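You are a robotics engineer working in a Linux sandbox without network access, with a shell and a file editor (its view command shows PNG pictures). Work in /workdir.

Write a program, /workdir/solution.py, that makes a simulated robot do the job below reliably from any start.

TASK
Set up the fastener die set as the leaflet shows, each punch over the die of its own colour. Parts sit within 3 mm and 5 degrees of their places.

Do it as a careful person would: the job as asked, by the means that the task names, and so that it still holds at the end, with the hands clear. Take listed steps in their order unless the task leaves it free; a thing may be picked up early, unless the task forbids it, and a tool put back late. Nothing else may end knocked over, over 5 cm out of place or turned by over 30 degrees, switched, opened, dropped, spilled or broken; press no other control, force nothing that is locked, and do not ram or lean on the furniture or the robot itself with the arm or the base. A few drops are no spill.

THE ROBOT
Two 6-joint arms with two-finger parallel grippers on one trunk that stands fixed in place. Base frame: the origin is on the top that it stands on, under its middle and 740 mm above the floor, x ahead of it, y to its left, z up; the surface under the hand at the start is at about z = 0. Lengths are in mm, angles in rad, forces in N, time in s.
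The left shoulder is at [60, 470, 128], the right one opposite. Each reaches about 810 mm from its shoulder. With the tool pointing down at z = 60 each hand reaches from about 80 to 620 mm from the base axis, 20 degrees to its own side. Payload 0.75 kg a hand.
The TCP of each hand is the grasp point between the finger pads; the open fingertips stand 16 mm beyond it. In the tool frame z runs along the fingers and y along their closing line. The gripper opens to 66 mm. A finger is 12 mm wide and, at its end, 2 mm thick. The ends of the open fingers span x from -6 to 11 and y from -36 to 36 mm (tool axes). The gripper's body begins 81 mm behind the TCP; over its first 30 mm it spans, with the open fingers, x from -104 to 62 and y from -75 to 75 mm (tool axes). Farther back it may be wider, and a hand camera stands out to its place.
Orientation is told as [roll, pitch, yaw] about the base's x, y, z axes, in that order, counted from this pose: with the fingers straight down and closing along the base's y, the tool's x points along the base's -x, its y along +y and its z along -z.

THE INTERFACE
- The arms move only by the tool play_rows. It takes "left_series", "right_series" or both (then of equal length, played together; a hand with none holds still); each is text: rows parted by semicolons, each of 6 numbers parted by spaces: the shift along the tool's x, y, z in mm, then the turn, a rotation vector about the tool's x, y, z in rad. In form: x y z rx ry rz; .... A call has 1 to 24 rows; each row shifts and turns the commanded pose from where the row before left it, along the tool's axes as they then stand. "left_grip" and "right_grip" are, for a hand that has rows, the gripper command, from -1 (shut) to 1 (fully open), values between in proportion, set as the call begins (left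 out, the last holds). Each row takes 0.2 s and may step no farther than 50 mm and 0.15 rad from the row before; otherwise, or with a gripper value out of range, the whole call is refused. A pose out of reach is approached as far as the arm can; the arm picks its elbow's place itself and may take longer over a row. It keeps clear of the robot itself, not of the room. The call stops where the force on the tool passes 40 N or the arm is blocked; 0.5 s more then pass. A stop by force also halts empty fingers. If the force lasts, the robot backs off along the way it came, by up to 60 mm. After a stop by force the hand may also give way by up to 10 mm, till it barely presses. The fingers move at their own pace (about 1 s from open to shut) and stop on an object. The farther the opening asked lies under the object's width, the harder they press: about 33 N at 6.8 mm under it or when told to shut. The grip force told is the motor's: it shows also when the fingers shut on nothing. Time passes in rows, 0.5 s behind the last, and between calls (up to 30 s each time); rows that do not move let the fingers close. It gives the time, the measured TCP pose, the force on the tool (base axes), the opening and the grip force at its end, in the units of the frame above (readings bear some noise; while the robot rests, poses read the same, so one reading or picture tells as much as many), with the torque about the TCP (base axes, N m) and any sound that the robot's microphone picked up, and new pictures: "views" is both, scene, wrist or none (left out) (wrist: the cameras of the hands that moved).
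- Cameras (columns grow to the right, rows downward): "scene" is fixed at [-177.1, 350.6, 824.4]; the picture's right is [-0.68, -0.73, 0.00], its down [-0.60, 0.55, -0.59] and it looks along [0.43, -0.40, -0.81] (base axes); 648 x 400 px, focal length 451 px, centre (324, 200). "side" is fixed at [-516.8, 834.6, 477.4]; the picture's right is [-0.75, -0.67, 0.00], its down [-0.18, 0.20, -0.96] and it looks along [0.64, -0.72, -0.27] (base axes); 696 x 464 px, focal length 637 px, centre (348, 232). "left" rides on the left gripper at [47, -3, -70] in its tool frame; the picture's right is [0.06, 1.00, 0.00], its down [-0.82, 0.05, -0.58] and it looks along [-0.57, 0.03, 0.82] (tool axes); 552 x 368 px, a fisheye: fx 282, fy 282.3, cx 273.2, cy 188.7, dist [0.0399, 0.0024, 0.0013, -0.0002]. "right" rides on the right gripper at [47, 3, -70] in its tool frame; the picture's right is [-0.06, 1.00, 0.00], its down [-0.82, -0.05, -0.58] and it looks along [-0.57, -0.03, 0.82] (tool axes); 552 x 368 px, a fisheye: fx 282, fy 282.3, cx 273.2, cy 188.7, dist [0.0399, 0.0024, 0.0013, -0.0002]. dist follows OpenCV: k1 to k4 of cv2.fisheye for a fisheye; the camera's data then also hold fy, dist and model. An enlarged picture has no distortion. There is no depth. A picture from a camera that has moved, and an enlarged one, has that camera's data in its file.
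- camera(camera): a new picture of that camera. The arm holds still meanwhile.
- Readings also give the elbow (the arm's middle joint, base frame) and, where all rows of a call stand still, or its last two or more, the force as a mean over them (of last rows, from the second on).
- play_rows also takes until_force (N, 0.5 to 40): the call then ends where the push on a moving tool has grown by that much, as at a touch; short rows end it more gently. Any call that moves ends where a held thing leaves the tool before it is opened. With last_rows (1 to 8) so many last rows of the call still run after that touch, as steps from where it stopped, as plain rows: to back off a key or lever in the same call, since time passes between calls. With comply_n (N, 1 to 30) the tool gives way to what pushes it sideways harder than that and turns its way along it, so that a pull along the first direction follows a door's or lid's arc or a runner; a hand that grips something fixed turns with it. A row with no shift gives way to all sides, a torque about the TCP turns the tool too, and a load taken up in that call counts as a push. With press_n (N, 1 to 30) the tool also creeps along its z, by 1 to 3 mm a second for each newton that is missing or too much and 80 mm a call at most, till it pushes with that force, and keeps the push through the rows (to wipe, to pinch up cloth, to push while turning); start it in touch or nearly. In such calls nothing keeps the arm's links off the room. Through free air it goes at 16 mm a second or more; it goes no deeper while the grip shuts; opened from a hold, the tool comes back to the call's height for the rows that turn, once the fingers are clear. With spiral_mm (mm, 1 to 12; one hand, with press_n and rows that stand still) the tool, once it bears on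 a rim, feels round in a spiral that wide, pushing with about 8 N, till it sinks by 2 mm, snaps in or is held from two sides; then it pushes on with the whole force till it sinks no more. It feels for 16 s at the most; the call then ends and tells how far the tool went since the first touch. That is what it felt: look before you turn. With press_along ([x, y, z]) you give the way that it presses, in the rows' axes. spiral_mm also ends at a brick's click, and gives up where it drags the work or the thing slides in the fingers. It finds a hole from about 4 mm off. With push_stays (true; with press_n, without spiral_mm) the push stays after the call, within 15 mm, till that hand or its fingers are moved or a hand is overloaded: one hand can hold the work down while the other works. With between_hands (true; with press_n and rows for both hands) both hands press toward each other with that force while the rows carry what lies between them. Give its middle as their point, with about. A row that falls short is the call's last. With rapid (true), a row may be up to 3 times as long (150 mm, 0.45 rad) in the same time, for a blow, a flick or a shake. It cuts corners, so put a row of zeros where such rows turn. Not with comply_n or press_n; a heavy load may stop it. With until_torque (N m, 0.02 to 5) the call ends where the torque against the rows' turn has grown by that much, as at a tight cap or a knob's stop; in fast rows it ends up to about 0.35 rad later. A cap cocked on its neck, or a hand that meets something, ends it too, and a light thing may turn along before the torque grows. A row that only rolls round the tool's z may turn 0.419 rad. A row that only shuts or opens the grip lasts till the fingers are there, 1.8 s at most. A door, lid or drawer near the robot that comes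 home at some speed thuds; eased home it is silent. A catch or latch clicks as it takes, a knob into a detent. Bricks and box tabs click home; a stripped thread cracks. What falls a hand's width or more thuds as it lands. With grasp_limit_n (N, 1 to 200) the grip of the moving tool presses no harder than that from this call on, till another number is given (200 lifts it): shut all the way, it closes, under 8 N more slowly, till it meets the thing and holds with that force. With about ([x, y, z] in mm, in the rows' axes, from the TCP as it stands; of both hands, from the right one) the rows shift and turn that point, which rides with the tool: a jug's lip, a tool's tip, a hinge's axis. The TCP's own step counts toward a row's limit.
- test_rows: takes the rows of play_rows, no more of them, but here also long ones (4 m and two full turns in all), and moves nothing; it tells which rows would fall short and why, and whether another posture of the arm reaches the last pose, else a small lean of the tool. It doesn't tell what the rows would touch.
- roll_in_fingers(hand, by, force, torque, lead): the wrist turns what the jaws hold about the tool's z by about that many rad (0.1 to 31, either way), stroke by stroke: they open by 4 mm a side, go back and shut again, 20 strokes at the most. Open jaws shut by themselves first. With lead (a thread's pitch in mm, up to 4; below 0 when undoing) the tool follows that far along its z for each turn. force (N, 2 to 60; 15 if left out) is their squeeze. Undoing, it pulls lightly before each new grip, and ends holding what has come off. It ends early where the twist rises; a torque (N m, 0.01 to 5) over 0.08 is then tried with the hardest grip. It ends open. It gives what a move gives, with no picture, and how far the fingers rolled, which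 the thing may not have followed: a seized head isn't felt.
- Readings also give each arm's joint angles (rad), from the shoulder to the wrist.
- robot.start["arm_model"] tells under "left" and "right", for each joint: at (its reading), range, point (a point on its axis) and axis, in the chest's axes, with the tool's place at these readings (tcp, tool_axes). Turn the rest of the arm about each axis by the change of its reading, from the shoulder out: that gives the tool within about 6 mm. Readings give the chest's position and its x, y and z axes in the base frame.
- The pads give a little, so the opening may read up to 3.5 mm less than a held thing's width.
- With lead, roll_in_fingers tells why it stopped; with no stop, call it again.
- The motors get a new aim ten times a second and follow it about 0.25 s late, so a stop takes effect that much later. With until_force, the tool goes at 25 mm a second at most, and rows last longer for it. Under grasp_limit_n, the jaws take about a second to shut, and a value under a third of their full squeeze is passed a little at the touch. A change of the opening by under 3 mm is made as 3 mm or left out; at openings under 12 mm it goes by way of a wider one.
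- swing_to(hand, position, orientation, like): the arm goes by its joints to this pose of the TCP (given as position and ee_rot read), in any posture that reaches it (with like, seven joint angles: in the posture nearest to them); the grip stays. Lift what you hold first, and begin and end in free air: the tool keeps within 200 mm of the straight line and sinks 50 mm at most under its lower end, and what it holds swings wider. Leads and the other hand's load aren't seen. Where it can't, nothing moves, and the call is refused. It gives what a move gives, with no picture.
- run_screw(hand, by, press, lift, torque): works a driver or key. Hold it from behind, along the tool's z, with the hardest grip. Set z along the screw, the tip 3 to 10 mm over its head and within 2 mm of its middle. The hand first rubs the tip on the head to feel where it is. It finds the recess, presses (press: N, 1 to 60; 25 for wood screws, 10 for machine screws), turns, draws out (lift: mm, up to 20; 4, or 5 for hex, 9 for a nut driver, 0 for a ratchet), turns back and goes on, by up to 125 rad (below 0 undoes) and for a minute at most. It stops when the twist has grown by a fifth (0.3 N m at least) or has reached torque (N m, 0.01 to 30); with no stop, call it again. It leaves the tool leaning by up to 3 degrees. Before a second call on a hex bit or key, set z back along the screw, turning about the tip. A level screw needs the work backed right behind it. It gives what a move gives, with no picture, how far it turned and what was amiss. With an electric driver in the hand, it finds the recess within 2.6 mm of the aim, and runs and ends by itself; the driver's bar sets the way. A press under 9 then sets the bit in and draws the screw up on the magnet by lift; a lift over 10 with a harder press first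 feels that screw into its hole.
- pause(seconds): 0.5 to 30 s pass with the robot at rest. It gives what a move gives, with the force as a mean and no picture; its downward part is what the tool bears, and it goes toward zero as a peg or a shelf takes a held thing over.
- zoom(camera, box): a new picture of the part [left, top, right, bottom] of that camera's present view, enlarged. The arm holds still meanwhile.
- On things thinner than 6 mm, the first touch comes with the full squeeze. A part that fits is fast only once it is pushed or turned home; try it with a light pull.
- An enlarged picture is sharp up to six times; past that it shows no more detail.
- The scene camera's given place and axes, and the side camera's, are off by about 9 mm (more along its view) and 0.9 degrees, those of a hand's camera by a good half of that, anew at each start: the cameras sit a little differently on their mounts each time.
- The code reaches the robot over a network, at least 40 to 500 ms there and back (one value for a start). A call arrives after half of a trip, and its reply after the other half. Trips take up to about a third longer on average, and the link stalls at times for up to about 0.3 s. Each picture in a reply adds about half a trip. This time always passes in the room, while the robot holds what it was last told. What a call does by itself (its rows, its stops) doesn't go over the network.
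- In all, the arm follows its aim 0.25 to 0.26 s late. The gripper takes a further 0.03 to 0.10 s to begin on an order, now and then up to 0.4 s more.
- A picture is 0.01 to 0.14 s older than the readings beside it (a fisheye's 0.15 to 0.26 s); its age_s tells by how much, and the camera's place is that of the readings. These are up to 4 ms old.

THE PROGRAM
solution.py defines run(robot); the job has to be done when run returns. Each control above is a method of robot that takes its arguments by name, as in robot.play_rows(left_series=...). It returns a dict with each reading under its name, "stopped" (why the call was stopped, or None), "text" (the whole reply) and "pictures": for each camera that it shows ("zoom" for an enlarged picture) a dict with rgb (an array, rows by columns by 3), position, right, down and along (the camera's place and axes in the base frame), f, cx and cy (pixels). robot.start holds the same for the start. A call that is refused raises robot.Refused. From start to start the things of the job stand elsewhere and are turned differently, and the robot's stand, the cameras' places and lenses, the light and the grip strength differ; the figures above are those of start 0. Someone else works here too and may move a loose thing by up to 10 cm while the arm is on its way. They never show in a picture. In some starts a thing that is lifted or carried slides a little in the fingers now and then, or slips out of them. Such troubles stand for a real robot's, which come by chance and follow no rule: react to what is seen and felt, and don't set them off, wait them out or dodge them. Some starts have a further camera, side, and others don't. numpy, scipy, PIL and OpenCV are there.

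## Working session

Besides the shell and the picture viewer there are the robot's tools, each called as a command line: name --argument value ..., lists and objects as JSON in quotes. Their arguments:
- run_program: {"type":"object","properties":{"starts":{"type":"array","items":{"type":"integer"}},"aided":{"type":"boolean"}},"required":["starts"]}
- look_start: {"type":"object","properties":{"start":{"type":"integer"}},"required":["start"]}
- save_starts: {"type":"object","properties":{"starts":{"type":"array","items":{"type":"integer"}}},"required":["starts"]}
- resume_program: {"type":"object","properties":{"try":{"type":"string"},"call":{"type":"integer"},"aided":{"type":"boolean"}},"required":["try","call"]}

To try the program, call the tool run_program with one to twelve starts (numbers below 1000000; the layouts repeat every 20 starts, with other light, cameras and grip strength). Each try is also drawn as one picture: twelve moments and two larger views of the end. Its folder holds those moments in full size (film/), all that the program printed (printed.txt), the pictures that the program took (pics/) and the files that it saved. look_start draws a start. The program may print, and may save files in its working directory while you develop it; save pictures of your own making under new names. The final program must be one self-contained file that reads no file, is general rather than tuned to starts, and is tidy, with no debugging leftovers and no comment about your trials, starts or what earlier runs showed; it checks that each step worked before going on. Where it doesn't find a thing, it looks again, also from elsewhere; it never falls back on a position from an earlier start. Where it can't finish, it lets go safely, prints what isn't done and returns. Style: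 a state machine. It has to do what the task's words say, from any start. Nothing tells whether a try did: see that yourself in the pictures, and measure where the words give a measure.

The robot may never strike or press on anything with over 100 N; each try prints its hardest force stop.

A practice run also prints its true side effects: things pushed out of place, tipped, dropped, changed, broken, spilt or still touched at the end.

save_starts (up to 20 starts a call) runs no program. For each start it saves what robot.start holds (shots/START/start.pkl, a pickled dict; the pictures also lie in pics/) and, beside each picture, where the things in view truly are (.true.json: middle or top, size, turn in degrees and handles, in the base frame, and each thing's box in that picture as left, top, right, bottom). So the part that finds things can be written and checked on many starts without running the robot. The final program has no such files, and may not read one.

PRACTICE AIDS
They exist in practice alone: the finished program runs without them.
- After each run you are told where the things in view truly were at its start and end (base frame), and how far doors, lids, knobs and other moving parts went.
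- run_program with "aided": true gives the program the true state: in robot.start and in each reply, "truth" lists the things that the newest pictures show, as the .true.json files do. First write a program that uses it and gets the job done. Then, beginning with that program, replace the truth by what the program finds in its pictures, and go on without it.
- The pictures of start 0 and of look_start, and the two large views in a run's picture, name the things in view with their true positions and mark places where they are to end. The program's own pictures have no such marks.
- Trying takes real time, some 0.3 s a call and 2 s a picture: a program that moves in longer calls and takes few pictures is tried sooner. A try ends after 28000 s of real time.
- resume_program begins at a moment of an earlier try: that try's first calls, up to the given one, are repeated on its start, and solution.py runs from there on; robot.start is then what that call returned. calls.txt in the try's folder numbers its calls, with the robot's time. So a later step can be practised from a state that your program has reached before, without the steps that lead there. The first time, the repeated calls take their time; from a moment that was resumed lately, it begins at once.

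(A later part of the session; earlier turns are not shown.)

```bash
cd /workdir && grep -n -E ">>|== INSERT|RELEASE:" runs/014_start303/say.txt | cut -c1-420
```

```text
15:16 == INSERT snap die
22:28 >> before snap die [-2.5  0.5  9.5  0.5 -0.2  0.3]
23:29 >> after [ 0.4 -1.6  1.2  2.4 -0.6  0.4] [-0.2 -1.7 -0.2] dt 9.2 stopped in row 1 (right hand): it sank and bears again, or is held from two sides; the commanded pose is now the measured one ['the right tool went since the first touch: [2.9, -2.4, -8.5]', 'stopped in row 1 (right hand): it sank and bears again, or is held from two sides; the commanded pose is now the measured one']
24:30 >> anchored [ 0.4 -1.6  1.2  2.4 -0.6  0.4] [-1.2 -1.5 -2.8]
30:37 >> before snap die [ 2.2  0.4  9.4 -0.   0.1 -0.3]
31:38 >> after [-1.2  0.   0.5  1.5 -0.5 -0.1] [-1.2 -1.9  1.7] dt 11.5 stopped in row 1 (right hand): it sank and bears again, or is held from two sides; the commanded pose is now the measured one ['the right tool went since the first touch: [-3.4, -0.4, -9.1]', 'stopped in row 1 (right hand): it sank and bears again, or is held from two sides; the commanded pose is now the measured one']
32:39 >> anchored [-1.1  0.   0.5  1.5 -0.5 -0.1] [-0.9 -0.8  1.2]
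37:51 >> went in snap die [0. 0. 0.]
57:73 == INSERT eyelet die
64:81 >> before eyelet die [ 1.9 -0.4  9.1  0.2  0.1 -0.1]
65:82 >> after [-2.4  0.3  4.   1.  -0.7 -0.3] [ 0.2 -1.6  1.3] dt 7.1 stopped in row 1 (right hand): it sank and bears again, or is held from two sides; the commanded pose is now the measured one ['the right tool went since the first touch: [-4.5, 0.4, -5.4]', 'stopped in row 1 (right hand): it sank and bears again, or is held from two sides; the commanded pose is now the measured one']
66:83 >> anchored [-2.4  0.3  4.   1.  -0.7 -0.3] [ 0.2 -0.8  1.7]
74:95 >> before eyelet die [ 0.   3.2  9.1  0.3 -0.5  0. ]
75:96 >> after [-0.5  0.   6.   0.6  0.9  1.4] [-8.4  7.6  8.7] dt 16.9 None ['the right tool went since the first touch: [-0.6, -3.3, -3.1]']
76:97 >> anchored [-0.4  0.1  6.3  0.5  0.8  1.3] [-1.1 -1.9 -3.3]
83:111 >> went in eyelet die [-0.  0.  0.]
89:117 !! RELEASE: the eyelet die did not stay where it was put
132:266 == INSERT eyelet die
139:273 >> before eyelet die [ 1.4 -1.4  9.3  0.3 -0.1  0.2]
140:274 >> after [ 0.4 -0.6 -1.1  2.4  0.3  0.5] [-1.4 -1.3 -0.6] dt 6.3 stopped in row 1 (right hand): it sank and bears again, or is held from two sides; the commanded pose is now the measured one ['the right tool went since the first touch: [-0.8, 0.8, -10.3]', 'stopped in row 1 (right hand): it sank and bears again, or is held from two sides; the commanded pose is now the measured one']
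141:275 >> anchored [ 0.4 -0.6 -1.1  2.4  0.3  0.5] [-1.1 -2.  -0.2]
147:280 >> before eyelet die [-1.4  1.5  8.7  0.4 -0.3  0.2]
148:281 >> after [ 1.3 -0.3  2.3  0.1  0.6  0.4] [-2.  -2.6  0.1] dt 9.5 stopped in row 1 (right hand): it sank and bears again, or is held from two sides; the commanded pose is now the measured one ['the right tool went since the first touch: [2.8, -1.8, -6.5]', 'stopped in row 1 (right hand): it sank and bears again, or is held from two sides; the commanded pose is now the measured one']
149:282 >> anchored [ 1.3 -0.4  2.3  0.1  0.6  0.4] [-2.2 -2.7  0.4]
155:294 >> went in eyelet die [-0. -0.  0.]
175:315 == INSERT rivet die
182:324 >> before rivet die [ 2.5  1.   9.4  0.3 -0.4  0.2]
183:325 >> after [-0.7  0.4 -0.2 -0.  -0.7 -0.4] [-1.  -1.   4.1] dt 7.7 stopped in row 1 (right hand): it sank and bears again, or is held from two sides; the commanded pose is now the measured one ['the right tool went since the first touch: [-3.3, -0.4, -9.6]', 'stopped in row 1 (right hand): it sank and bears again, or is held from two sides; the commanded pose is now the measured one']
184:326 >> anchored [-0.7  0.4 -0.1 -0.  -0.7 -0.4] [-0.7 -1.   1.9]
190:336 >> went in rivet die [ 0.1 -2.5  0. ]
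195:343 >> went in rivet die [-0. -0.  0.]
215:364 == INSERT left spring
222:371 >> before left spring [-1.2  6.7 72.5  1.1 -0.2  0.1]
223:372 >> after [-0.9  5.5 63.8  0.2 -0.2  0.7] [0.5 2.2 2.9] dt 5.2 stopped in row 1 (right hand): it sank and bears again, or is held from two sides; the commanded pose is now the measured one ['the right tool went since the first touch: [0.2, -1.3, -8.9]', 'stopped in row 1 (right hand): it sank and bears again, or is held from two sides; the commanded pose is now the measured one']
224:373 >> anchored [-0.9  5.5 63.9  0.3 -0.2  0.7] [ 0.6 -0.7  1.2]
230:385 >> went in left spring [ 0.9 -3.4  0. ]
235:397 >> went in left spring [-0.  0.  0.]
259:423 == INSERT right spring
266:429 >> before right spring [-2.8  0.8 73.6  0.4 -0.3 -0. ]
267:430 >> after [-1.8 -1.4 44.9  3.5 -2.8 -0.2] [-3.  -0.2 -1.1] dt 7.8 stopped in row 1 (right hand): it sank and bears again, or is held from two sides; the commanded pose is now the measured one ['the right tool went since the first touch: [1.1, -2.5, -29.2]', 'stopped in row 1 (right hand): it sank and bears again, or is held from two sides; the commanded pose is now the measured one']
268:431 >> anchored [-1.8 -1.4 44.9  3.5 -2.8 -0.2] [ 0.5  0.8 -0.5]
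274:438 >> before right spring [ 4.9  3.3 75.3  0.6 -1.   0.1]
275:439 >> after [-0.9 -1.1 47.3  2.5 -3.   0.7] [-2.6 -1.1 -0.9] dt 12.0 stopped in row 1 (right hand): it sank and bears again, or is held from two sides; the commanded pose is now the measured one ['the right tool went since the first touch: [-5.8, -4.7, -27.8]', 'stopped in row 1 (right hand): it sank and bears again, or is held from two sides; the commanded pose is now the measured one']
276:440 >> anchored [-1.  -1.1 47.4  2.5 -3.   0.7] [ 1.5  1.2 -0.3]
281:451 >> went in right spring [-0.  0.  0.]
307:493 == INSERT punch plate
314:499 >> before punch plate [ 1.1  3.3 31.9  0.   0.2 -0.1]
315:500 >> after [-0.   0.1 -0.3  2.1 -2.   0.2] [0.7 1.2 2.8] dt 7.7 stopped in row 1 (right hand): it sank and bears again, or is held from two sides; the commanded pose is now the measured one ['the right tool went since the first touch: [-1.2, -3.3, -32.6]', 'stopped in row 1 (right hand): it sank and bears again, or is held from two sides; the commanded pose is now the measured one']
316:501 >> anchored [ 0.  -0.1 -0.3  2.1 -2.   0. ] [-0.2 -2.7 -2.4]
322:508 >> before punch plate [ 0.2  4.3 32.   0.1 -0.1  0.2]
323:509 >> after [-0.1 -0.7 -0.3  3.5 -0.8 -0. ] [-0.6 -2.2  1. ] dt 7.7 stopped in row 1 (right hand): it sank and bears again, or is held from two sides; the commanded pose is now the measured one ['the right tool went since the first touch: [-0.4, -4.8, -32.6]', 'stopped in row 1 (right hand): it sank and bears again, or is held from two sides; the commanded pose is now the measured one']
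324:510 >> anchored [-0.  -0.7 -0.2  3.5 -0.9 -0. ] [-0.1 -0.9 -1.9]
329:515 >> went in punch plate [ 0. -0.  0.]
350:538 == INSERT snap punch
357:545 >> before snap punch [-1.5  4.5 23.5  0.6  0.  -0.2]
358:546 >> after [-1.1  3.4 15.7  1.9  0.5  0.3] [-1.2  0.   2.6] dt 9.4 stopped in row 1 (right hand): it sank and bears again, or is held from two sides; the commanded pose is now the measured one ['the right tool went since the first touch: [0.3, -1.1, -8.0]', 'stopped in row 1 (right hand): it sank and bears again, or is held from two sides; the commanded pose is now the measured one']
359:547 >> anchored [-1.1  3.5 15.7  1.9  0.5  0.3] [-0.5 -0.5  1.3]
366:560 >> before snap punch [-3.9  1.2 23.5  0.8  0.1  0.1]
367:561 >> after [-2.   3.2 15.4  2.   0.1  0.7] [-0.7 -2.9  0.7] dt 9.4 stopped in row 1 (right hand): it sank and bears again, or is held from two sides; the commanded pose is now the measured one ['the right tool went since the first touch: [1.9, 1.9, -8.4]', 'stopped in row 1 (right hand): it sank and bears again, or is held from two sides; the commanded pose is now the measured one']
368:562 >> anchored [-2.   3.2 15.4  2.   0.1  0.8] [-0.3  0.7  1.6]
375:575 >> went in snap punch [ 0. -0.  0.]
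396:597 == INSERT eyelet punch
403:603 >> before eyelet punch [ 4.8 -0.1 23.1  0.2 -0.4  0.2]
404:604 >> after [-1.8 -0.4  0.3  2.  -2.5  0.7] [ 0.  -0.7  1.6] dt 11.4 stopped in row 1 (right hand): it sank and bears again, or is held from two sides; the commanded pose is now the measured one ['the right tool went since the first touch: [-6.3, -0.6, -23.1]', 'stopped in row 1 (right hand): it sank and bears again, or is held from two sides; the commanded pose is now the measured one']
405:605 >> anchored [-1.7 -0.4  0.4  2.  -2.5  0.7] [3.6 2.9 0.6]
411:610 >> before eyelet punch [-0.5 -3.1 23.5  0.4 -0.2  0.1]
412:611 >> after [ 0.  -0.4  0.5  2.4 -0.6  0.3] [ 0.1 -1.2  1.7] dt 5.8 stopped in row 1 (right hand): it sank and bears again, or is held from two sides; the commanded pose is now the measured one ['the right tool went since the first touch: [0.6, 2.7, -23.1]', 'stopped in row 1 (right hand): it sank and bears again, or is held from two sides; the commanded pose is now the measured one']
413:612 >> anchored [-0.  -0.7  0.5  2.3 -0.6  0.3] [-0.1 -0.1  0.2]
418:619 >> went in eyelet punch [-0. -0.  0.]
439:642 == INSERT rivet punch
446:655 >> before rivet punch [ 0.5  4.5 23.4  0.7 -0.5  0.3]
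447:656 >> after [-3.4  2.7 15.2  1.9 -1.8 -0.3] [0. 0. 2.] dt 11.9 stopped in row 1 (right hand): it sank and bears again, or is held from two sides; the commanded pose is now the measured one ['the right tool went since the first touch: [-4.2, -1.6, -8.4]', 'stopped in row 1 (right hand): it sank and bears again, or is held from two sides; the commanded pose is now the measured one']
448:657 >> anchored [-3.3  2.7 15.3  2.  -1.8 -0.3] [0.6 1.1 0.4]
455:663 >> before rivet punch [ 3.5  4.2 23.4  1.  -0.5 -0.4]
456:664 >> after [-3.5  4.7 15.6  1.7 -0.3 -0.5] [ 0.1 -1.4  2.3] dt 12.1 stopped in row 1 (right hand): it sank and bears again, or is held from two sides; the commanded pose is now the measured one ['the right tool went since the first touch: [-7.0, 0.8, -7.8]', 'stopped in row 1 (right hand): it sank and bears again, or is held from two sides; the commanded pose is now the measured one']
457:665 >> anchored [-3.5  4.7 15.7  1.7 -0.3 -0.5] [ 0.6 -0.1  1.9]
464:675 >> went in rivet punch [ 0. -0.  0.]
```

```bash
cd /workdir && cat src/40_arm.py; cat dev/e9.py
```

```text
# ---------------------------------------------------------------- the arms

TOOL_DOWN = np.diag([-1.0, 1.0, -1.0])
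# How far an arm may differ from its readings: joint zeros, the camera on the hand, the arm on its stand.
ARM_SPREAD = np.r_[0.025, 0.012, 0.015, 0.05, 0.03, 0.06, [5] * 3, [0.007] * 3, [2.5] * 3, [0.008] * 3]
# The joints keep away from a stretched elbow and a straight wrist.
HANDY_RANGE = np.array([[-np.inf, -1.0, 0.55, -1.75, 0.25, -np.inf], [np.inf, np.inf, 2.65, 1.75, np.inf, np.inf]])

PAD = np.array([3.4, 0.0, 10.0])        # the point between the fingertips that holds a part, in the tool's frame
FULL_OPENING = 66.0
HAND_BODY = np.vstack([solid.balls(36) for solid in (
    box((-35, -76, -105), (25, 76, -78)), box((25, -18, -108), (62, 18, -60)),
    box((-112, -24, -148), (-30, 24, -100)), box((-35, -33, -200), (35, 33, -105)))])
TRUNK = [rod((0, 0, 0), (0, 0, 48), 50), rod((0, 0, 0), (0, 0, 105), 42), rod((0, 0, 70), (-230, 0, 890), 26)]
TABLE = box((-2000, -2000, -500), (2000, 2000, 0), False)


def finger_section(length):
    """The x and y range of a finger so far from its tip, y counted outward from the tip's inner edge."""
    return (max(-1.65 - 0.48 * length, -32), 8.4 + 0.23 * length), (0.1 * length, min(1.5 + 0.5 * length, 30))


def finger_balls(opening, lengths):
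    balls = []
    for length in lengths:
        (back, front), (inner, outer) = finger_section(length)
        radius = (outer - inner) / 2
        for x in np.linspace(back + 0.7 * radius, front - 0.7 * radius, 4 if length < 25 else 3):
            balls += [(x, side * (opening / 2 + inner + radius), 15.5 - length, 1.1 * radius) for side in (-1, 1)]
    return np.array(balls)


def finger_hulls(opening):
    for side in (-1, 1):
        sections = [(length, *finger_section(length)) for length in (0, 25, 50, 65)]
        yield np.array([(x, side * (opening / 2 + y), 15.5 - length) for length, xs, ys in sections for x in xs for y in ys])


def turns(axis, angles):
    """Rotation matrices about y (axis 1) or z (axis 2)."""
    R = np.zeros(np.shape(angles) + (3, 3))
    i, j = (axis + 1) % 3, (axis + 2) % 3
    R[..., axis, axis] = 1
    R[..., i, i] = R[..., j, j] = np.cos(angles)
    R[..., j, i] = np.sin(angles)
    R[..., i, j] = -R[..., j, i]
    return R


class Friction:
    """How far each joint's command has to lead it: by middle + half to turn it up, by middle - half to turn it
    down. Both are learnt as the arm moves; the shoulder's grow with the weight that it holds out."""

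    scatter = np.array([1.2, 3.0, 4.0, 2.5, 3.0, 3.0]) / 1000

    def __init__(self):
        self.state = np.array([[0, -17, -9, 0, 0, 0], [5, 10, 8, 2, 2, 4.5]]).T / 1000
        self.doubt = self.scatter[:, None, None] ** 2 * np.diag([1, 0.3])

    @staticmethod
    def burden(q):
        return np.array([1, 0.2 + 0.6 * (np.sin(q[1] + 0.2) + np.sin(q[1] + q[2])), 1, 1, 1, 1])

    def lead(self, q, sense=0):
        return (self.state[:, 0] + sense * self.state[:, 1]) * self.burden(q)

    def unsettle(self, travel):
        self.doubt += self.scatter[:, None, None] ** 2 * np.diag([1, 0.05]) * min(0.02 + 3 * travel, 1)

    def observe(self, q, sense, lead):
        for j in np.nonzero(sense)[0]:
            h = np.array([1, sense[j]]) * self.burden(q)[j]
            gain = self.doubt[j] @ h / (h @ self.doubt[j] @ h + self.scatter[j] ** 2)
            self.state[j] += gain * np.clip(lead[j] - self.state[j] @ h, -4 * self.scatter[j], 4 * self.scatter[j])
            self.doubt[j] -= np.outer(gain, h @ self.doubt[j])
        self.state[:, 1] = np.maximum(self.state[:, 1], 0.0005)


class Arm:
    """One arm's kinematics. Joint angles are always those of the readings; the 'read' pose is what the robot
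    takes them for, and the true pose is where the calibration puts the hand."""

    def __init__(self, name, start):
        model = start["arm_model"][name]
        points = np.array(model["point"])
        upper = points[3] - points[1]
        self.name = name
        self.sign = float(np.sign(model["axis"][0][2]))
        self.shoulder = points[1] + np.round(start["chest position"])
        self.lengths = norm(upper), norm(points[5] - points[3]), norm(model["tcp"] - points[5])
        self.crook = np.arctan2(upper @ heading(self.sign * model["at"][0]), upper[2]) - model["at"][1]
        self.limits = np.clip(np.delete(model["range"], 2, 0).T, *HANDY_RANGE)
        self.read_mount = inv(self.reading(start)) @ camera_pose(start["pictures"][name])
        self.correct(np.zeros(len(ARM_SPREAD)))
        self.update(start)
        self.aim = self.q.copy()
        self.friction = Friction()
        self.sense = np.zeros(6)    # which way each joint was last turned
        self.barred = []    # postures beyond which the robot would not go
        self.load = []      # the solids of what the hand holds, in the tool's frame

    def correct(self, errors):
        self.zeros = errors[:6]
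        self.mount = nudged(self.read_mount, errors[6:12])
        self.stand = nudged(pose(self.shoulder), errors[12:]) @ pose(-self.shoulder)

    def reading(self, reply):
        R = Rotation.from_euler("xyz", reply[self.name + "_ee_rot"]).as_matrix() @ TOOL_DOWN
        return pose(reply[self.name + "_position"], R)

    def update(self, reply):
        q = np.delete(reply[self.name + "_joint angles"], 2)
        self.q = q + np.linalg.pinv(self.jacobian(q)[:3]) @ (reply[self.name + "_position"] - self.links(q)[0][:3, 3])
        self.opening = float(reply[self.name + "_opening"])
        self.force = np.array(reply[self.name + "_force"], float)

    def links(self, q):
        """The read poses of the tool, with the places of elbow and wrist."""
        q = np.moveaxis(q, -1, 0)
        swivel = turns(2, self.sign * q[0])
        forearm = swivel @ turns(1, q[1] + q[2])
        elbow = self.shoulder + self.lengths[0] * (swivel @ turns(1, q[1] + self.crook))[..., 2]
        wrist = elbow + self.lengths[1] * forearm[..., 2]
        T = np.zeros(q.shape[1:] + (4, 4))
        T[..., :3, :3] = forearm @ turns(2, self.sign * q[3]) @ turns(1, q[4]) @ turns(2, self.sign * q[5])
        T[..., :3, 3], T[..., 3, 3] = wrist + self.lengths[2] * T[..., :3, 2], 1
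        return T, elbow, wrist

    def jacobian(self, q):
        T = self.links(q + 1e-5 * np.eye(7, 6))[0]
        return np.hstack([T[:6, :3, 3] - T[6, :3, 3], rotvec(T[:6, :3, :3] @ T[6, :3, :3].T)]).T / 1e-5

    def read_joints(self, T):
        upper, fore, hand = self.lengths
        wrist = T[..., :3, 3] - hand * T[..., :3, 2] - self.shoulder
        span = norm(wrist)
        swivel, lean = np.arctan2(wrist[..., 1], wrist[..., 0]), np.arccos(wrist[..., 2] / span)
        raised = lean - np.arccos(np.clip((upper ** 2 + span ** 2 - fore ** 2) / (2 * upper * span), -1, 1))
        bent = lean + np.arccos(np.clip((fore ** 2 + span ** 2 - upper ** 2) / (2 * fore * span), -1, 1))
        M = np.swapaxes(turns(2, swivel) @ turns(1, bent), -1, -2) @ T[..., :3, :3]
        return np.stack([self.sign * swivel, raised - self.crook, bent - raised + self.crook,
                         self.sign * np.arctan2(M[..., 1, 2], M[..., 0, 2]), np.arccos(np.clip(M[..., 2, 2], -1, 1)),
                         self.sign * np.arctan2(M[..., 2, 1], -M[..., 2, 0])], -1)

    def tool_at(self, q):
        return self.stand @ self.links(q + self.zeros)[0]

    def joints_for(self, T):
        return self.read_joints(inv(self.stand) @ T) - self.zeros

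    @property
    def tool(self):
        return self.tool_at(self.q)

    def easy_aim(self):
        """The command under which the arm stays where it is and pushes on nothing."""
        return self.q + self.friction.lead(self.q)

    def slack(self, q):
        return np.minimum(q - self.limits[0], self.limits[1] - q).min(-1)

    def balls(self, q, opening, loaded=True):
        """Groups of balls that enclose the arm and its load in each of the postures q."""
        T, elbow, wrist = self.links(q + self.zeros)
        T = self.stand @ T
        on_tool = [finger_balls(opening, (1, 3, 6, 9.5, 14, 20)), finger_balls(opening, (28, 38, 50, 64, 80)), HAND_BODY]
        on_tool += [solid.balls(15) for solid in self.load if loaded]
        groups = [(balls[:, :3] @ T[:, :3, :3].transpose(0, 2, 1) + T[:, None, :3, 3], balls[:, 3]) for balls in on_tool]
        share = np.linspace(0, 1, 7)[:, None]
        groups.append((wrist[:, None] + share * (elbow - wrist)[:, None], np.array([55, 50, 42, 42, 42, 45, 60])))
        groups.append((elbow[:, None] + share[1:4] * (self.shoulder - elbow)[:, None], np.array([60, 55, 50])))
        return groups

    def folds_onto_itself(self, q):
        T, elbow, wrist = self.links(q)
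        outer = HAND_BODY[HAND_BODY[:, 2] > -150]
        centres = outer[:, :3] @ T[:, :3, :3].transpose(0, 2, 1) + T[:, None, :3, 3]
        folded = (np.abs(q[:, None] - np.reshape(self.barred, (-1, 6))) < [0.15, 0.1, 0.1, 0.3, 0.2, 0.5]).all(2).any(1)
        for end, radius in ((wrist, 25), (self.shoulder, 40)):
            link, off = (end - elbow)[:, None], centres - elbow[:, None]
            share = np.clip((off * link).sum(2) / (link ** 2).sum(2), 0, 0.85)
            folded |= (norm(off - share[..., None] * link) < outer[:, 3] + radius).any(1)
        return folded

    def stand_solids(self):
        foot = self.shoulder * [1, 1, 0]
        return [rod(foot, foot + 14 * EZ, 112), rod(foot, foot + 170 * EZ, 75),
                box(foot + [-200, -60, 0], foot + [0, 60, 65])]

    def moving_solids(self, q):
        tool, elbow, wrist = self.links(q + self.zeros)
        return [rod(self.shoulder, elbow + 60 * unit(elbow - self.shoulder), 70),
                rod(elbow, wrist + 50 * unit(wrist - elbow), 50),
                box((-112, -76, -230), (62, 76, -55)).moved(tool), box((-32, -62, -60), (28, 62, 16)).moved(tool)]


class Calibration:
    """Learns the arms' errors and the die base's place together, from hand-camera sightings of the base."""

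    def __init__(self, arms, base):
        self.arms, self.anchor, self.base = arms, base, base
        self.x = np.zeros(3 + len(ARM_SPREAD) * len(arms))
        self.sightings = {arm: [] for arm in arms}

    def add(self, arm, view, fit):
        """Keep where the base lay as seen from the camera, and how sure that is."""
        noise = 4 * np.linalg.inv(fit.weight + 1e-6 * np.eye(6)) + np.diag([0.15] * 3 + [0.001] * 3) ** 2
        self.sightings[arm].append((view.q, inv(view.T) @ fit.T, np.linalg.inv(np.linalg.cholesky(noise))))
        for _ in range(3):
            misses = self.misses(self.x)
            J = np.array([(self.misses(self.x + 1e-3 * e) - misses).ravel() for e in np.eye(len(self.x))]).T / 1e-3
            step, w = np.zeros_like(self.x), np.ones(misses.size)
            for _ in range(4):
                step = -np.linalg.solve(J.T @ (J * w[:, None]) + np.eye(len(step)), J.T @ (w * misses.ravel()) + self.x)
                w = np.repeat(1 / (1 + ((misses + (J @ step).reshape(-1, 6)) ** 2).sum(1) / 40), 6)
            self.x = self.x + step
        self.misses(self.x)

    def misses(self, x):
        self.base = nudged(self.anchor, np.array([15 * x[0], 15 * x[1], 0, 0, 0, 0.03 * x[2]]))
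        rows = []
        for arm, errors in zip(self.arms, x[3:].reshape(len(self.arms), -1)):
            arm.correct(errors * ARM_SPREAD)
            if self.sightings[arm]:
                q, seen, sureness = (np.array(column) for column in zip(*self.sightings[arm]))
                T = arm.tool_at(q) @ arm.mount @ seen
                miss = np.hstack([T[:, :3, 3] - self.base[:3, 3], rotvec(T[:, :3, :3] @ self.base[:3, :3].T)])
                rows.append(np.einsum("nij,nj->ni", sureness, miss))
        return np.vstack(rows)


def _d(c): return (np.asarray(c)*[1,1,1,57.3,57.3,57.3]).round(1)
def _wrap(cls,name,after,before=None):
    f=getattr(cls,name)
    def g(self,*a,**k):
        if before: before(self,*a,**k)
        r=f(self,*a,**k); after(r,self,*a,**k); return r
    setattr(cls,name,g)
def _t():
    return next(d['t'] for n,k,d in LOG[0].log[::-1] if 't' in d)
def _snap(job):
    b=job.bench
    EXTRA.setdefault('snaps',[]).append(dict(call=len(LOG[0].log)-1,state=TAG[0],x=None if b.calibration is None else b.calibration.x.copy(),base=b.base,leaflet=b.leaflet,wood={p.name:T for p,T in b.wood.items()},beyond=[(s.T,s.half) for s in b.beyond],bare=b.bare,
        parts=[(p.T,p.seated) for p in b.parts],part=job.part and job.part.name,held=job.held,q=[a.q.copy() for a in b.arms],working=b.working.name))
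for _s in State:
    if _s is not State.DONE:
        def _b(self,_s=_s):
            TAG[0]=_s.name.lower(); _snap(self); say('==',_s.name,self.part.name if self.part else '','t=%d cpu=%d'%(_t(),time.process_time()))
        _wrap(Job,_s.name.lower(),lambda *a:None,_b)
_wrap(Bench,'sight',lambda r,s,part,T,*a,**k:say('  sight',part.name,'v%d'%(len(VIEWS)-1),'sup %.2f seen %.2f'%(r.support,r.seen),_d(change_to(T,r.T))))
_wrap(Bench,'sight_seat',lambda r,s,part,*a,**k:say('  seat','v%d'%(len(VIEWS)-1),_d(change_to(s.base@part.seat,r))))
_wrap(Bench,'find_parts',lambda r,s,*a,**k:say('  found',*['%s %s %d'%(p.name,p.T[:3,3].round(),57.3*angle(p.T[:3,2],EZ)) if p.T is not None else p.name+' MISSING' for p in s.parts if not p.seated],[p.name for p in s.wood]))
_wrap(Driver,'settle',lambda r,s,arm,T,*a,**k:say('  settle',_d(change_to(T,arm.tool)),'F',arm.force))
_wrap(Driver,'straight',lambda r,s,arm,T,*a,**k:say('  straight z=%.1f'%T[2,3],_d(change_to(T,arm.tool)),'F',arm.force))
_wrap(Driver,'grip',lambda r,s,arm,o,*a,**k:say('  grip',o,arm.opening))
def _ch(r,job):
    if r is State.APPROACH:
        g=job.take; say('  plan',job.part.name,g.arm.name,'beta %d'%np.degrees(np.arctan2(-g.hold[0,2],-g.hold[2,2])),'open',g.opening,'stop',None if job.stop is None else job.stop.T[:3,3].round())
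_wrap(Job,'choose',_ch)
_print=print
def print(*a,**k):
    _print(*a,**k)
    if 'file' not in k: say('!!',*a)
run=logged(run)
```

```bash
cd /workdir && sed -n '74,135p' runs/014_start303/say.txt | cut -c1-220
```

```text
95 >> before eyelet die [ 0.   3.2  9.1  0.3 -0.5  0. ]
96 >> after [-0.5  0.   6.   0.6  0.9  1.4] [-8.4  7.6  8.7] dt 16.9 None ['the right tool went since the first touch: [-0.6, -3.3, -3.1]']
97 >> anchored [-0.4  0.1  6.3  0.5  0.8  1.3] [-1.1 -1.9 -3.3]
98   straight z=56.2 [0.7 0.8 0.8 0.  0.1 0.4] F [ 1.2 -0.9 -5.8]
100   sight eyelet die v16 sup 0.41 seen 0.70 [ 4.3 -1.3 -5.5 -0.2 -1.6 -0. ]
101   sight eyelet die v17 sup 0.45 seen 0.78 [ 0.  -0.7 -9.   0.5  5.5  0.1]
102   sight eyelet die v18 sup 0.44 seen 0.92 [ -2.8   0.6 -11.   -3.8 -15.   -0. ]
110   settle [-0.   0.1  1.1 -0.8  0.2  0.5] F [ 2.1  1.2 -4.2]
111   straight z=44.2 [ 0.4  0.8  2.8 -0.2 -0.1  0.4] F [-2.7 -1.7 16.6]
111 >> went in eyelet die [-0.  0.  0.]
112   straight z=39.2 [ 0.1  0.3  6.4  0.2  0.  -0. ] F [-5.6 -6.6 24.3]
112 == RELEASE eyelet die t=543 cpu=8
114   grip 36.0 35.5
115   straight z=75.2 [ 0.6  0.1  0.8 -0.  -0.1  0.1] F [ 0.3 -0.1 -4.6]
117   sight eyelet die v19 sup 0.31 seen 1.00 [-1.4  1.1 -0.8 -0.2  1.2 -0. ]
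117 !! RELEASE: the eyelet die did not stay where it was put
117 == RECOVER eyelet die t=549 cpu=8
121   grip 35.5 35.5
122   straight z=150.0 [ 0.8 -0.5  0.5  0.  -0.3  0. ] F [ 0.4  0.4 -4.4]
122 == SURVEY  t=557 cpu=8
147 == FIND_PARTS  t=589 cpu=10
220   found eyelet die [ 183. -246.   28.] 46 rivet die [ 129. -127.   11.] 0 left spring [37. 92. 20.] 0 right spring [105. -58.  19.] 179 punch plate [ 394. -241.    8.] 0 snap punch [ 316. -306.   19.] 0 eyelet punch 
220 == CHOOSE  t=744 cpu=46
220   plan eyelet die right beta 45 open 36.0 stop [  20. -130.   12.]
220 == APPROACH eyelet die t=744 cpu=53
226   sight eyelet die v59 sup 0.89 seen 1.00 [ 0.2  0.2  0.5  0.1  0.7 -0.1]
226 == GRASP eyelet die t=777 cpu=54
227   straight z=65.6 [-0.3  0.3 -0.6  0.2 -0.1 -0.1] F [-1.8  0.7  2.5]
227   settle [-0.3  0.3 -0.6  0.2 -0.1 -0.1] F [-1.8  0.7  2.5]
228   straight z=41.7 [ 0.4  0.2  0.5  0.2 -0.1  0.2] F [-1.1  2.1  3.6]
228   settle [ 0.4  0.2  0.5  0.2 -0.1  0.2] F [-1.1  2.1  3.6]
230   grip 0 18.5
231   straight z=87.0 [ 0.1 -0.8  0.1  0.1 -0.1  0.3] F [-0.3  1.1 -4.8]
231 == CARRY eyelet die t=787 cpu=54
233   sight eyelet die v60 sup 0.95 seen 0.61 [ 0.1 -0.3  0.4 -0.3  0.2 -0.3]
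239   sight eyelet die v61 sup 0.95 seen 0.64 [-0.2 -0.3 -1.1 -0.4  0.8  0. ]
239 == SET_DOWN eyelet die t=806 cpu=55
240   straight z=28.2 [ 0.3  0.4 -0.5 -0.1 -0.1  0.2] F [-0.8  0.6  2.5]
240   settle [ 0.3  0.4  0.5 -0.1 -0.1  0.2] F [-0.8  0.6  2.5]
241   straight z=21.2 [-0.1 -0.1  1.1 -0.1 -0.1  0.2] F [-0.5  1.   3.6]
241 == RELEASE eyelet die t=811 cpu=55
243   grip 36.0 35.5
244   straight z=67.2 [ 0.1  0.6 -1.7  0.1 -0.2  0.1] F [-0.8 -0.7 -5.2]
246   sight eyelet die v62 sup 0.90 seen 1.00 [ 0.4  0.  -0.1 -0.1  0.1  0. ]
246 == CHOOSE  t=818 cpu=55
246   plan eyelet die right beta 0 open 36.0 stop None
246 == APPROACH eyelet die t=818 cpu=56
251   sight eyelet die v63 sup 0.80 seen 1.00 [-0.4 -0.3 -0.4  0.   0.  -0. ]
251 == GRASP eyelet die t=827 cpu=56
252   straight z=52.0 [-0.3 -0.4  0.2 -0.2  0.  -0. ] F [0.5 1.1 3.2]
252   settle [-0.3 -0.4  0.2 -0.2  0.  -0. ] F [0.5 1.1 3.2]
253   straight z=28.0 [ 0.3  1.1  0.9 -0.2  0.1 -0.3] F [-0.3  1.3  2.5]
256   settle [ 0.1 -0.6  0.  -0.1  0.1  0.5] F [ 0.3  5.4 -2.9]
258   grip 0 18.5
259   straight z=73.3 [-0.4 -1.6 -0.9 -0.3  0.  -0.1] F [ 0.5  0.1 -4.6]
259 == CARRY eyelet die t=842 cpu=56
261   sight eyelet die v64 sup 0.91 seen 0.63 [ 0.2 -0.1  0.3 -0.   0.2 -0. ]
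266   sight eyelet die v65 sup 0.90 seen 0.62 [ 0.  -0.1  0.  -0.   0.1  0. ]
266 == INSERT eyelet die
267   straight z=58.5 [-1.3 -0.2  0.7  0.2 -0.1  0.2] F [0.6 0.3 3.5]
269   seat v66 [-0.3 -0.1 -0.2 -0.2 -0.1  0. ]
270   sight eyelet die v67 sup 0.90 seen 0.62 [ 0.2 -0.3  0.1 -0.1  0.   0. ]
```

```bash
cd /workdir && cat src/30_models.py src/60_find.py
```

```text
# ---------------------------------------------------------------- the things on the table

# The die base's frame: x from the SNAP socket to the RIVET socket, y away from the labels, z up from the table.
SOCKET_X = {"snap": -34.0, "eyelet": 0.0, "rivet": 34.0}
POST_X = (-68.0, 68.0)
SOCKET_FLOOR, BASE_TOP, POST_TOP, POST_RADIUS = 12.0, 22.0, 95.0, 5.9
PLATE_BOTTOM, PLATE_TOP = 62.0, 76.0
BASE_SOLIDS = [box((-112, -36, 0), (112, 36, 13)), box((-88, -34, 0), (88, 34, BASE_TOP))] + [
    rod((x, 0, 0), (x, 0, POST_TOP), POST_RADIUS) for x in POST_X]
WORK_ZONE = box((-88, -32, 0), (88, 32, 120))      # no loose part may be here while the set is put together


def base_edges(eye):
    flange = rectangle_edge((0, 0, 11.5), 111.75, 35.8, 6)
    edges = [flange[(np.abs(flange[:, 0]) > 90) | (flange[:, 1] * eye[1] > 34 * 34)],
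             rectangle_edge((0, 0, BASE_TOP), 87.8, 33.9, 6)]
    for x in SOCKET_X.values():
        edges += [ring_edge((x, 0, BASE_TOP - 1), 10.75, 24), rectangle_edge((x, -25, BASE_TOP + 0.55), 15, 4.55, 4)]
    for x in POST_X:
        edges += [flank_edges(eye, x, POST_RADIUS, BASE_TOP, POST_TOP - 5, 6), ring_edge((x, 0, POST_TOP), 4.25, 14)]
    edges += [ring_edge((x, y, 13), 4.3, 8) for x in (-100, 100) for y in (-22, 22)]
    edges = np.vstack(edges)
    for x in POST_X:
        edges = edges[~behind_cylinder(edges[:, :3], eye, x, POST_RADIUS - 0.3, BASE_TOP, POST_TOP - 2)]
    return edges


class Turned:
    """A round part about its middle, z along its axis: cylinders as (radius, low, high) and further rims as
    (radius, z). The fingers take it at grip_z, or up to grip_shift nearer to the end that they come from."""

    turns = np.array([pose(rotation=rot(turn * DEG * EZ)) for turn in range(0, 360, 10)])      # leave it the same
    rolls = [0]

    def __init__(self, cylinders, rims, grip_z, grip_shift, reversible=False):
        self.cylinders, self.grip_z, self.grip_shift, self.reversible = cylinders, grip_z, grip_shift, reversible
        self.width = 2 * cylinders[0][0]
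        self.half_height = max(high for _, _, high in cylinders)
        self.solids = [rod(low * EZ, high * EZ, radius) for radius, low, high in cylinders]
        rims = list(rims) + [(radius, z) for radius, *ends in cylinders for z in ends]
        self.rims = np.vstack([ring_edge(z * EZ, radius, int(3.5 * radius)) for radius, z in rims])

    def edges(self, eye):
        rims = self.rims[np.abs((unit(eye - self.rims[:, :3]) * self.rims[:, 3:]).sum(1)) < 0.88]
        return self.in_front(np.vstack([rims] + [flank_edges(eye, 0, *each, 2) for each in self.cylinders]), eye)

    def in_front(self, edges, eye):
        return edges[~np.any([behind_cylinder(edges[:, :3], eye, 0, radius - 0.05, low + 0.05, high - 0.05)
                              for radius, low, high in self.cylinders], axis=0)]

    @staticmethod
    def spread(T, shift, turn):
        """The changes of pose that show: a turn about its own axis does not."""
        spread = np.zeros((6, 5))
        spread[:3, :3], spread[3:, 3:] = shift * np.eye(3), turn * T[:3, :2]
        return spread


class Spring(Turned):
    """Of a spring only the outline is used."""

    def edges(self, eye):
        edges = super().edges(eye)
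        return self.in_front(edges, 2 * edges[:, :3] - eye)


class Plate:
    """The punch plate about its middle, x along it. The hand may roll a little about x to get into a gap."""

    turns = np.array([pose(), half_turned(pose())])
    rolls = np.array([0, -5, 5, -9, 9]) * DEG
    width, half_height, grip_z, grip_shift, reversible = 42.0, 7.0, 0.0, 1.5, True
    solids = [box((-86, -21, -7), (86, 21, 7))]
    holes = np.vstack([ring_edge((x, 0, 6.8), 6.3, 20) for x in POST_X]
                      + [ring_edge((x, 0, 6.8), 5.15, 20) for x in SOCKET_X.values()])

    def edges(self, eye):
        return np.vstack([box_edges(eye, (86, 21, 6.8), 4), self.holes])

    @staticmethod
    def spread(T, shift, turn):
        spread = np.zeros((6, 6))
        spread[:3, :3], spread[3:, 3:] = shift * np.eye(3), turn * T[:3, :3]
        return spread


def die_shape(*dish_radii):
    return Turned([(10, -11, 11), (9, -12, 12)], [(radius, 12) for radius in dish_radii], 0, 6.5)


PUNCH = Turned([(9.5, 4.25, 17.7), (8, 10, 19.25), (5, -17.2, 4.25), (3.5, -19.25, -17)], [], 11.25, 1.5)
SPRING = Spring([(10.8, 18.7, 19.7), (10.8, -19.7, -18.7), (10.35, -18.9, 18.9)], [], 0, 8, True)
PLATE = Plate()
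PLAIN_DIE = die_shape()
DIES = {"snap": die_shape(7.5), "eyelet": die_shape(7), "rivet": die_shape(4)}
FINISHES = {"silver": (0.05, 0.02), "black": (-0.9, 0), "brass": (-0.3, 0.38), "blue": (-0.55, -0.34)}    # light, warm


def resting(shape, place, axis):
    """The pose of a part that touches the table at place, with its axis along axis."""
    T = pose(place, turn_onto(EZ, axis))
    return shifted(T, -min(solid.moved(T).hull()[:, 2].min() for solid in shape.solids) * EZ)


class Prop:
    """A loose thing that is not part of the set, about the middle of its foot: boxes and further solids."""

    def __init__(self, name, boxes, more=()):
        self.name, self.boxes, self.solids = name, boxes, boxes + list(more)

    def edges(self, eye):
        edges = [(solid.T, box_edges(apply(inv(solid.T), eye), solid.half, 6)) for solid in self.boxes]
        return np.vstack([np.hstack([apply(T, edge[:, :3]), edge[:, 3:] @ T[:3, :3].T]) for T, edge in edges])


BOARD = pose((0, -96, 0), rot(-28 * DEG * EX))
LEAFLET = Prop("leaflet", [box((-210, -96, 0), (210, 97, 4)), box((-210, 0, 0), (210, 4, 300)).moved(BOARD)],
               [box((-160, 0, 0), (160, 150, 220)).moved(BOARD)])
HOLDER = Prop("punch holder", [box((-65, -22, 0), (65, 22, 34))])
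REST = Prop("plate rest", [box((-55, -30, 0), (-43, 30, 12)), box((43, -30, 0), (55, 30, 12)), box((-43, -7, 0), (43, 7, 5))])


class Part:
    """A part of the set: where it is (T, None while unknown), its seat in the base's frame, and how far it
    slides from where it enters that seat."""

    def __init__(self, name, shape, finish, x, bottom, entry):
        self.name, self.shape, self.finish = name, shape, finish
        self.seat, self.depth = pose((x, 0, bottom + shape.half_height)), entry - bottom
        self.T = None
        self.seated = False

    def solids(self, T=None):
        return placed(self.shape.solids, self.T if T is None else T)

    def matches(self, T, seat):
        """Whether the part at T is well within what is allowed of a seat."""
        ends = [(x, 0, 0) for x in POST_X] if self.shape is PLATE else [(0, 0, 0)]
        off = norm(apply(T, ends)[:, None] - apply(seat, ends)).min(1).max()
        return off < 2.2 and angle(T[:3, 2], seat[:3, 2]) < 4.5 * DEG


def parts_in_order():
    """The parts in the order of the leaflet's steps."""
    finishes = {"snap": "silver", "eyelet": "brass", "rivet": "black"}
    return ([Part(f"{kind} die", DIES[kind], finishes[kind], x, SOCKET_FLOOR, BASE_TOP) for kind, x in SOCKET_X.items()]
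            + [Part(f"{side} spring", SPRING, "blue", x, BASE_TOP, POST_TOP) for side, x in zip(("left", "right"), POST_X)]
            + [Part("punch plate", PLATE, "red", 0, PLATE_BOTTOM, POST_TOP)]
            + [Part(f"{kind} punch", PUNCH, finishes[kind], x, PLATE_TOP - 23.5, PLATE_TOP) for kind, x in SOCKET_X.items()])


# ---------------------------------------------------------------- finding things in pictures

WORK_AREA = box((-320, -585, -1), (680, 585, 1))
PLAN_CELL = 2.5
PLAN = np.dstack(np.meshgrid(np.arange(-500, 900, PLAN_CELL), np.arange(-650, 650, PLAN_CELL), 0)).astype(np.float32)


def plan_of(views, colours, z):
    """A map of the table at height z: the share of the views that show one of the colours there, nan if unseen."""
    sums = np.zeros(PLAN.shape[:2] + (2,), np.float32)
    cell_to_point = np.array([[PLAN_CELL, 0, 0, 0], [0, PLAN_CELL, 0, 0], [*PLAN[0, 0, :2], z, 1]]).T
    for view in views:
        lens = np.array([[view.f, 0, view.centre[0], 0], [0, view.f, view.centre[1], 0], [0, 0, 1, 0]])
        layers = np.dstack([view.coloured(*colours) & (view.hidden == 0), view.hidden == 0]).astype(np.float32)
        sums += cv2.warpPerspective(layers, lens @ inv(view.T) @ cell_to_point, PLAN.shape[1::-1],
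                                    flags=cv2.INTER_LINEAR | cv2.WARP_INVERSE_MAP)
    return np.where(sums[..., 1] > 0.5, sums[..., 0] / np.maximum(sums[..., 1], 0.5), np.nan)


def match_outline(inside, around, solids, count):
    """The poses on the table where the solids' outline has most of one map within it and of another around it."""
    inside, around = np.nan_to_num(inside, nan=0.55), np.nan_to_num(around, nan=0.3)
    n = int(max(norm(solid.hull()[:, :2]).max() for solid in solids) / PLAN_CELL) + 8
    grid = np.dstack(np.meshgrid(np.arange(-n, n + 1), np.arange(-n, n + 1), 1)) * PLAN_CELL
    best, best_yaw = np.zeros((2,) + inside.shape, np.float32)
    for yaw in np.arange(0, 180, 5) * DEG:
        away = distance_to(solids, grid @ rot(yaw * EZ))
        score = sum(cv2.filter2D(layer, -1, np.float32(zone / zone.sum()), borderType=cv2.BORDER_CONSTANT)
                    for layer, zone in ((inside, away < 0), (around, (away > 2) & (away < 16))))
        best_yaw[score > best] = yaw
        best = np.maximum(best, score)
    return [(best[i, j], pose(PLAN[i, j], rot(best_yaw[i, j] * EZ))) for i, j in peaks(best, count, 13)]


def sight_base(view, T):
    """Fit the base in a view whose camera may be some degrees off, so that it only seems to be near T."""
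    eye, guesses = view.T[:3, 3], []
    ray, n = T[:3, 3] - eye, int(0.04 * view.f)
    for spin, stretch in itertools.product(np.arange(-7.5, 8, 2.5), (-0.07, -0.035, 0, 0.035, 0.07)):
        guess = nudged(T, np.r_[stretch * ray, spin * DEG * unit(ray)])
        scores = slide(view, base_edges, guess, n, 4)
        for i, j in peaks(scores, 3, 5):
            swing = turn_onto(ray, view.rays(view.project(T[:3, 3]) + 4 * np.array([j - n, i - n])))
            guesses.append((scores[i, j], pose(eye, swing) @ shifted(guess, -eye)))
    guesses.sort(key=lambda guess: -guess[0])
    spread = [15] * 3 + [0.07] * 3
    fit = max((refine([view], base_edges, guess, spread, blur) for _, guess in guesses[:4] for blur in (2, 4)),
              key=lambda fit: fit.score)
    return polish([view], base_edges, fit, spread)


ON_TABLE = np.diag([8, 8, 1, 0.005, 0.005, 0.08])       # how a thing that stands flat may differ from its outline's match


def showing(views, model, T):
    """The views that show a good share of a model."""
    return [view for view in views if view.shows(project_edges(view, model, T)[1]).mean() > 0.15]


def best_fit(views, model, guesses, spread, blur):
    views = showing(views, model, guesses[0])
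    fits = [refine(views, model, guess, spread, blur) for guess in guesses if views]
    return max(fits, key=lambda fit: fit.support, default=Fit(guesses[0]))


def find_leaflet(views, base):
    """The leaflet covers a patch where no view shows the table, and it faces the base."""
    green = np.clip(5 * plan_of(views, ["green"], 0), 0, 1)
    fits = [(score, best_fit(views, LEAFLET.edges, [T if (inv(T) @ base)[1, 3] < 0 else half_turned(T)], ON_TABLE, 8))
            for score, T in match_outline(1 - green, green, LEAFLET.boxes[:1], 3)]
    return max(fits, key=lambda item: item[0] + item[1].score)[1]


def find_plate(views):
    red = plan_of(views, ["red"], 14)
    leans = [pose(z * EZ, rot(np.array([roll, pitch, 0]) * DEG))
             for z, roll, pitch in [(7, 0, 0), (19, 0, 0), (15, 0, 12), (15, 0, -12), (16, 22, 0), (16, -22, 0)]]
    return max((best_fit(views, PLATE.edges, [T @ lean for lean in leans], PLATE.spread(T, 8, 0.25), 5)
                for _, T in match_outline(np.nan_to_num(red), 1 - red, PLATE.solids, 2)), key=lambda fit: fit.support)


def find_wood(views, prop):
    wood = plan_of(views, ["wood"], 1.6 * prop.boxes[0].half[2])
    around = np.clip(2 * plan_of(views, ["green"], 0), 0, 1)
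    return max((best_fit(views, prop.edges, [T], ON_TABLE, 4) for _, T in match_outline(wood, around, prop.boxes, 3)),
               key=lambda fit: fit.support)


def odd_spots(views):
    """The places where something small stands out from the table, the plainest first."""
    score = 0
    for z in (8, 22, 37):
        odd = 1 - plan_of(views, ["green"], z)
        seen, odd = np.float32(np.isfinite(odd)), np.nan_to_num(odd)
        around = (cv2.blur(odd, (37, 37)) + 0.03) / (cv2.blur(seen, (37, 37)) + 0.03)
        score = np.maximum(score, cv2.GaussianBlur(odd, (0, 0), 1.8) - 2 * np.maximum(around - 0.12, 0))
    score[WORK_AREA.distance(PLAN) > 0] = 0
    spots = []
    for i, j in peaks(score, 30, 5):
        if score[i, j] > 0.35 and all(norm(PLAN[i, j, :2] - spot[:2]) > 17 for spot in spots):
            spots.append(PLAN[i, j] + 20 * EZ)
    return spots


UPRIGHT = np.array([EZ, -EZ])
ANY_WAY = np.array([rot(lean * DEG * heading(yaw)) @ EZ for lean in (0, 15, 30, 45, 60, 76, 90, 110, 135, 180)
                    for yaw in np.linspace(0, 2 * np.pi, 1 + int(31 * np.sin(lean * DEG)), False)])
NEARBY = np.mgrid[-15:16, -15:16, -3:38].reshape(3, -1).T
AIM_DOUBT = np.diag([1.2] * 3 + [0.01] * 3) ** 2      # how far two calibrated views may disagree


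def fit_each(views, model, T, spread, blur):
    """Fit a model in each view by itself, and take the pose on which they agree best."""
    fits = [refine([view], model, T, spread, blur) for view in views]
    weights = [np.linalg.inv(4 * np.linalg.inv(fit.weight + 1e-3 * np.eye(6)) + AIM_DOUBT) for fit in fits]
    change = np.linalg.solve(sum(weights), sum(w @ change_to(T, fit.T) for w, fit in zip(weights, fits)))
    seen = np.array([fit.seen for fit in fits]) + 1e-6
    return Fit(nudged(T, change), np.average([fit.support for fit in fits], weights=seen), seen.mean(), sum(weights))


def search_part(views, shape, spot, axes):
    """The best fit of a round part near spot, with its axis near one of axes."""
    guesses = []
    for axis in axes:
        T = resting(shape, spot, axis)
        scores = 0
        for view in views:
            cell = max(2, round(view.pixels_per_mm(spot)))
            match = cv2.dilate(slide(view, shape.edges, T, 36, cell), np.ones((2, 2), np.uint8))
            scores += sample(match, (view.project(T[:3, 3] + NEARBY) - view.project(T[:3, 3])) / cell + 36.5)
        for k in {scores.argmax(), np.argmax(scores * (NEARBY[:, 2] ** 2 < 2))}:
            guesses.append((scores[k], shifted(T, NEARBY[k])))
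    guesses.sort(key=lambda guess: -guess[0])
    turn = 0.02 if axes is UPRIGHT else 0.15
    fits = [fit_each(views, shape.edges, T, shape.spread(T, 1.5, turn), 1.5) for _, T in guesses[:8]]
    T = max(fits, key=lambda fit: fit.support).T
    for blur in (1.2, 0.8):
        fit = fit_each(views, shape.edges, T, shape.spread(T, 0.7, turn / 3), blur)
        T = fit.T
    return fit


def search_plate(views, T):
    """The best fit of the plate near T, however it leans."""
    guesses = [T @ pose(rotation=rot(np.array([roll, pitch, 0]) * DEG)) for roll in range(-20, 21, 10) for pitch in (-5, 0, 5)]
    fit = max((fit_each(views, PLATE.edges, guess, PLATE.spread(T, 4, 0.1), 3) for guess in guesses), key=lambda fit: fit.support)
    for blur in (1.5, 1):
        fit = fit_each(views, PLATE.edges, fit.T, PLATE.spread(T, 1, 0.02), blur)
    return fit


def finish_of(views, solids):
    """The finish that a part shows within its outline."""
    tones = []
    for view in views:
        inside = np.any([view.hull_mask(solid.hull()) for solid in solids], axis=0) & (view.hidden == 0)
        tones.append(view.tones[inside] - view.table_tones)
    light, _, warm = np.vstack(tones).mean(0)
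    return min(FINISHES, key=lambda name: np.hypot(0.4 * (light - FINISHES[name][0]), warm - FINISHES[name][1]))


def recognise(views, spot, parts, axes):
    """Which of the small parts, if any, the views show near spot: (support, part, pose)."""
    found = []
    for shape in (PLAIN_DIE, PUNCH, SPRING):
        fit = search_part(views, shape, spot, axes)
        if fit.support > 0.55 and fit.seen > 0.3:
            finish = finish_of(views, placed(shape.solids, fit.T))
            found += [(fit, shape, finish)] * ((finish == "blue") == (shape is SPRING))
    fit, shape, finish = max(found, key=lambda item: item[0].support, default=(None, None, None))
    for part in parts:
        if part.finish == finish and part.shape is shape:
            return fit.support, part, fit.T
        if part.finish == finish and shape is PLAIN_DIE and part.shape in DIES.values():
            return fit.support, part, max((fit.T, upended(fit.T)), key=lambda T: dish_evidence(views, part.shape, T))
    return None


def dish_evidence(views, shape, T):
    """How plainly the views show a die's working end at the +z end of T; below zero if that end is bare."""
    evidence = 0.0
    for view in views:
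        fit = refine([view], PLAIN_DIE.edges, T, shape.spread(T, 1, 0.01), 1.2)
        if unit(view.T[:3, 3] - T[:3, 3]) @ T[:3, 2] > 0.25 and fit.seen > 0.8:
            dish = refine([view], lambda eye: shape.rims[norm(shape.rims[:, :2]) < 8], fit.T, shape.spread(T, 0.1, 0.001), 0.3)
            evidence += dish.support - 0.25
    return evidence
```

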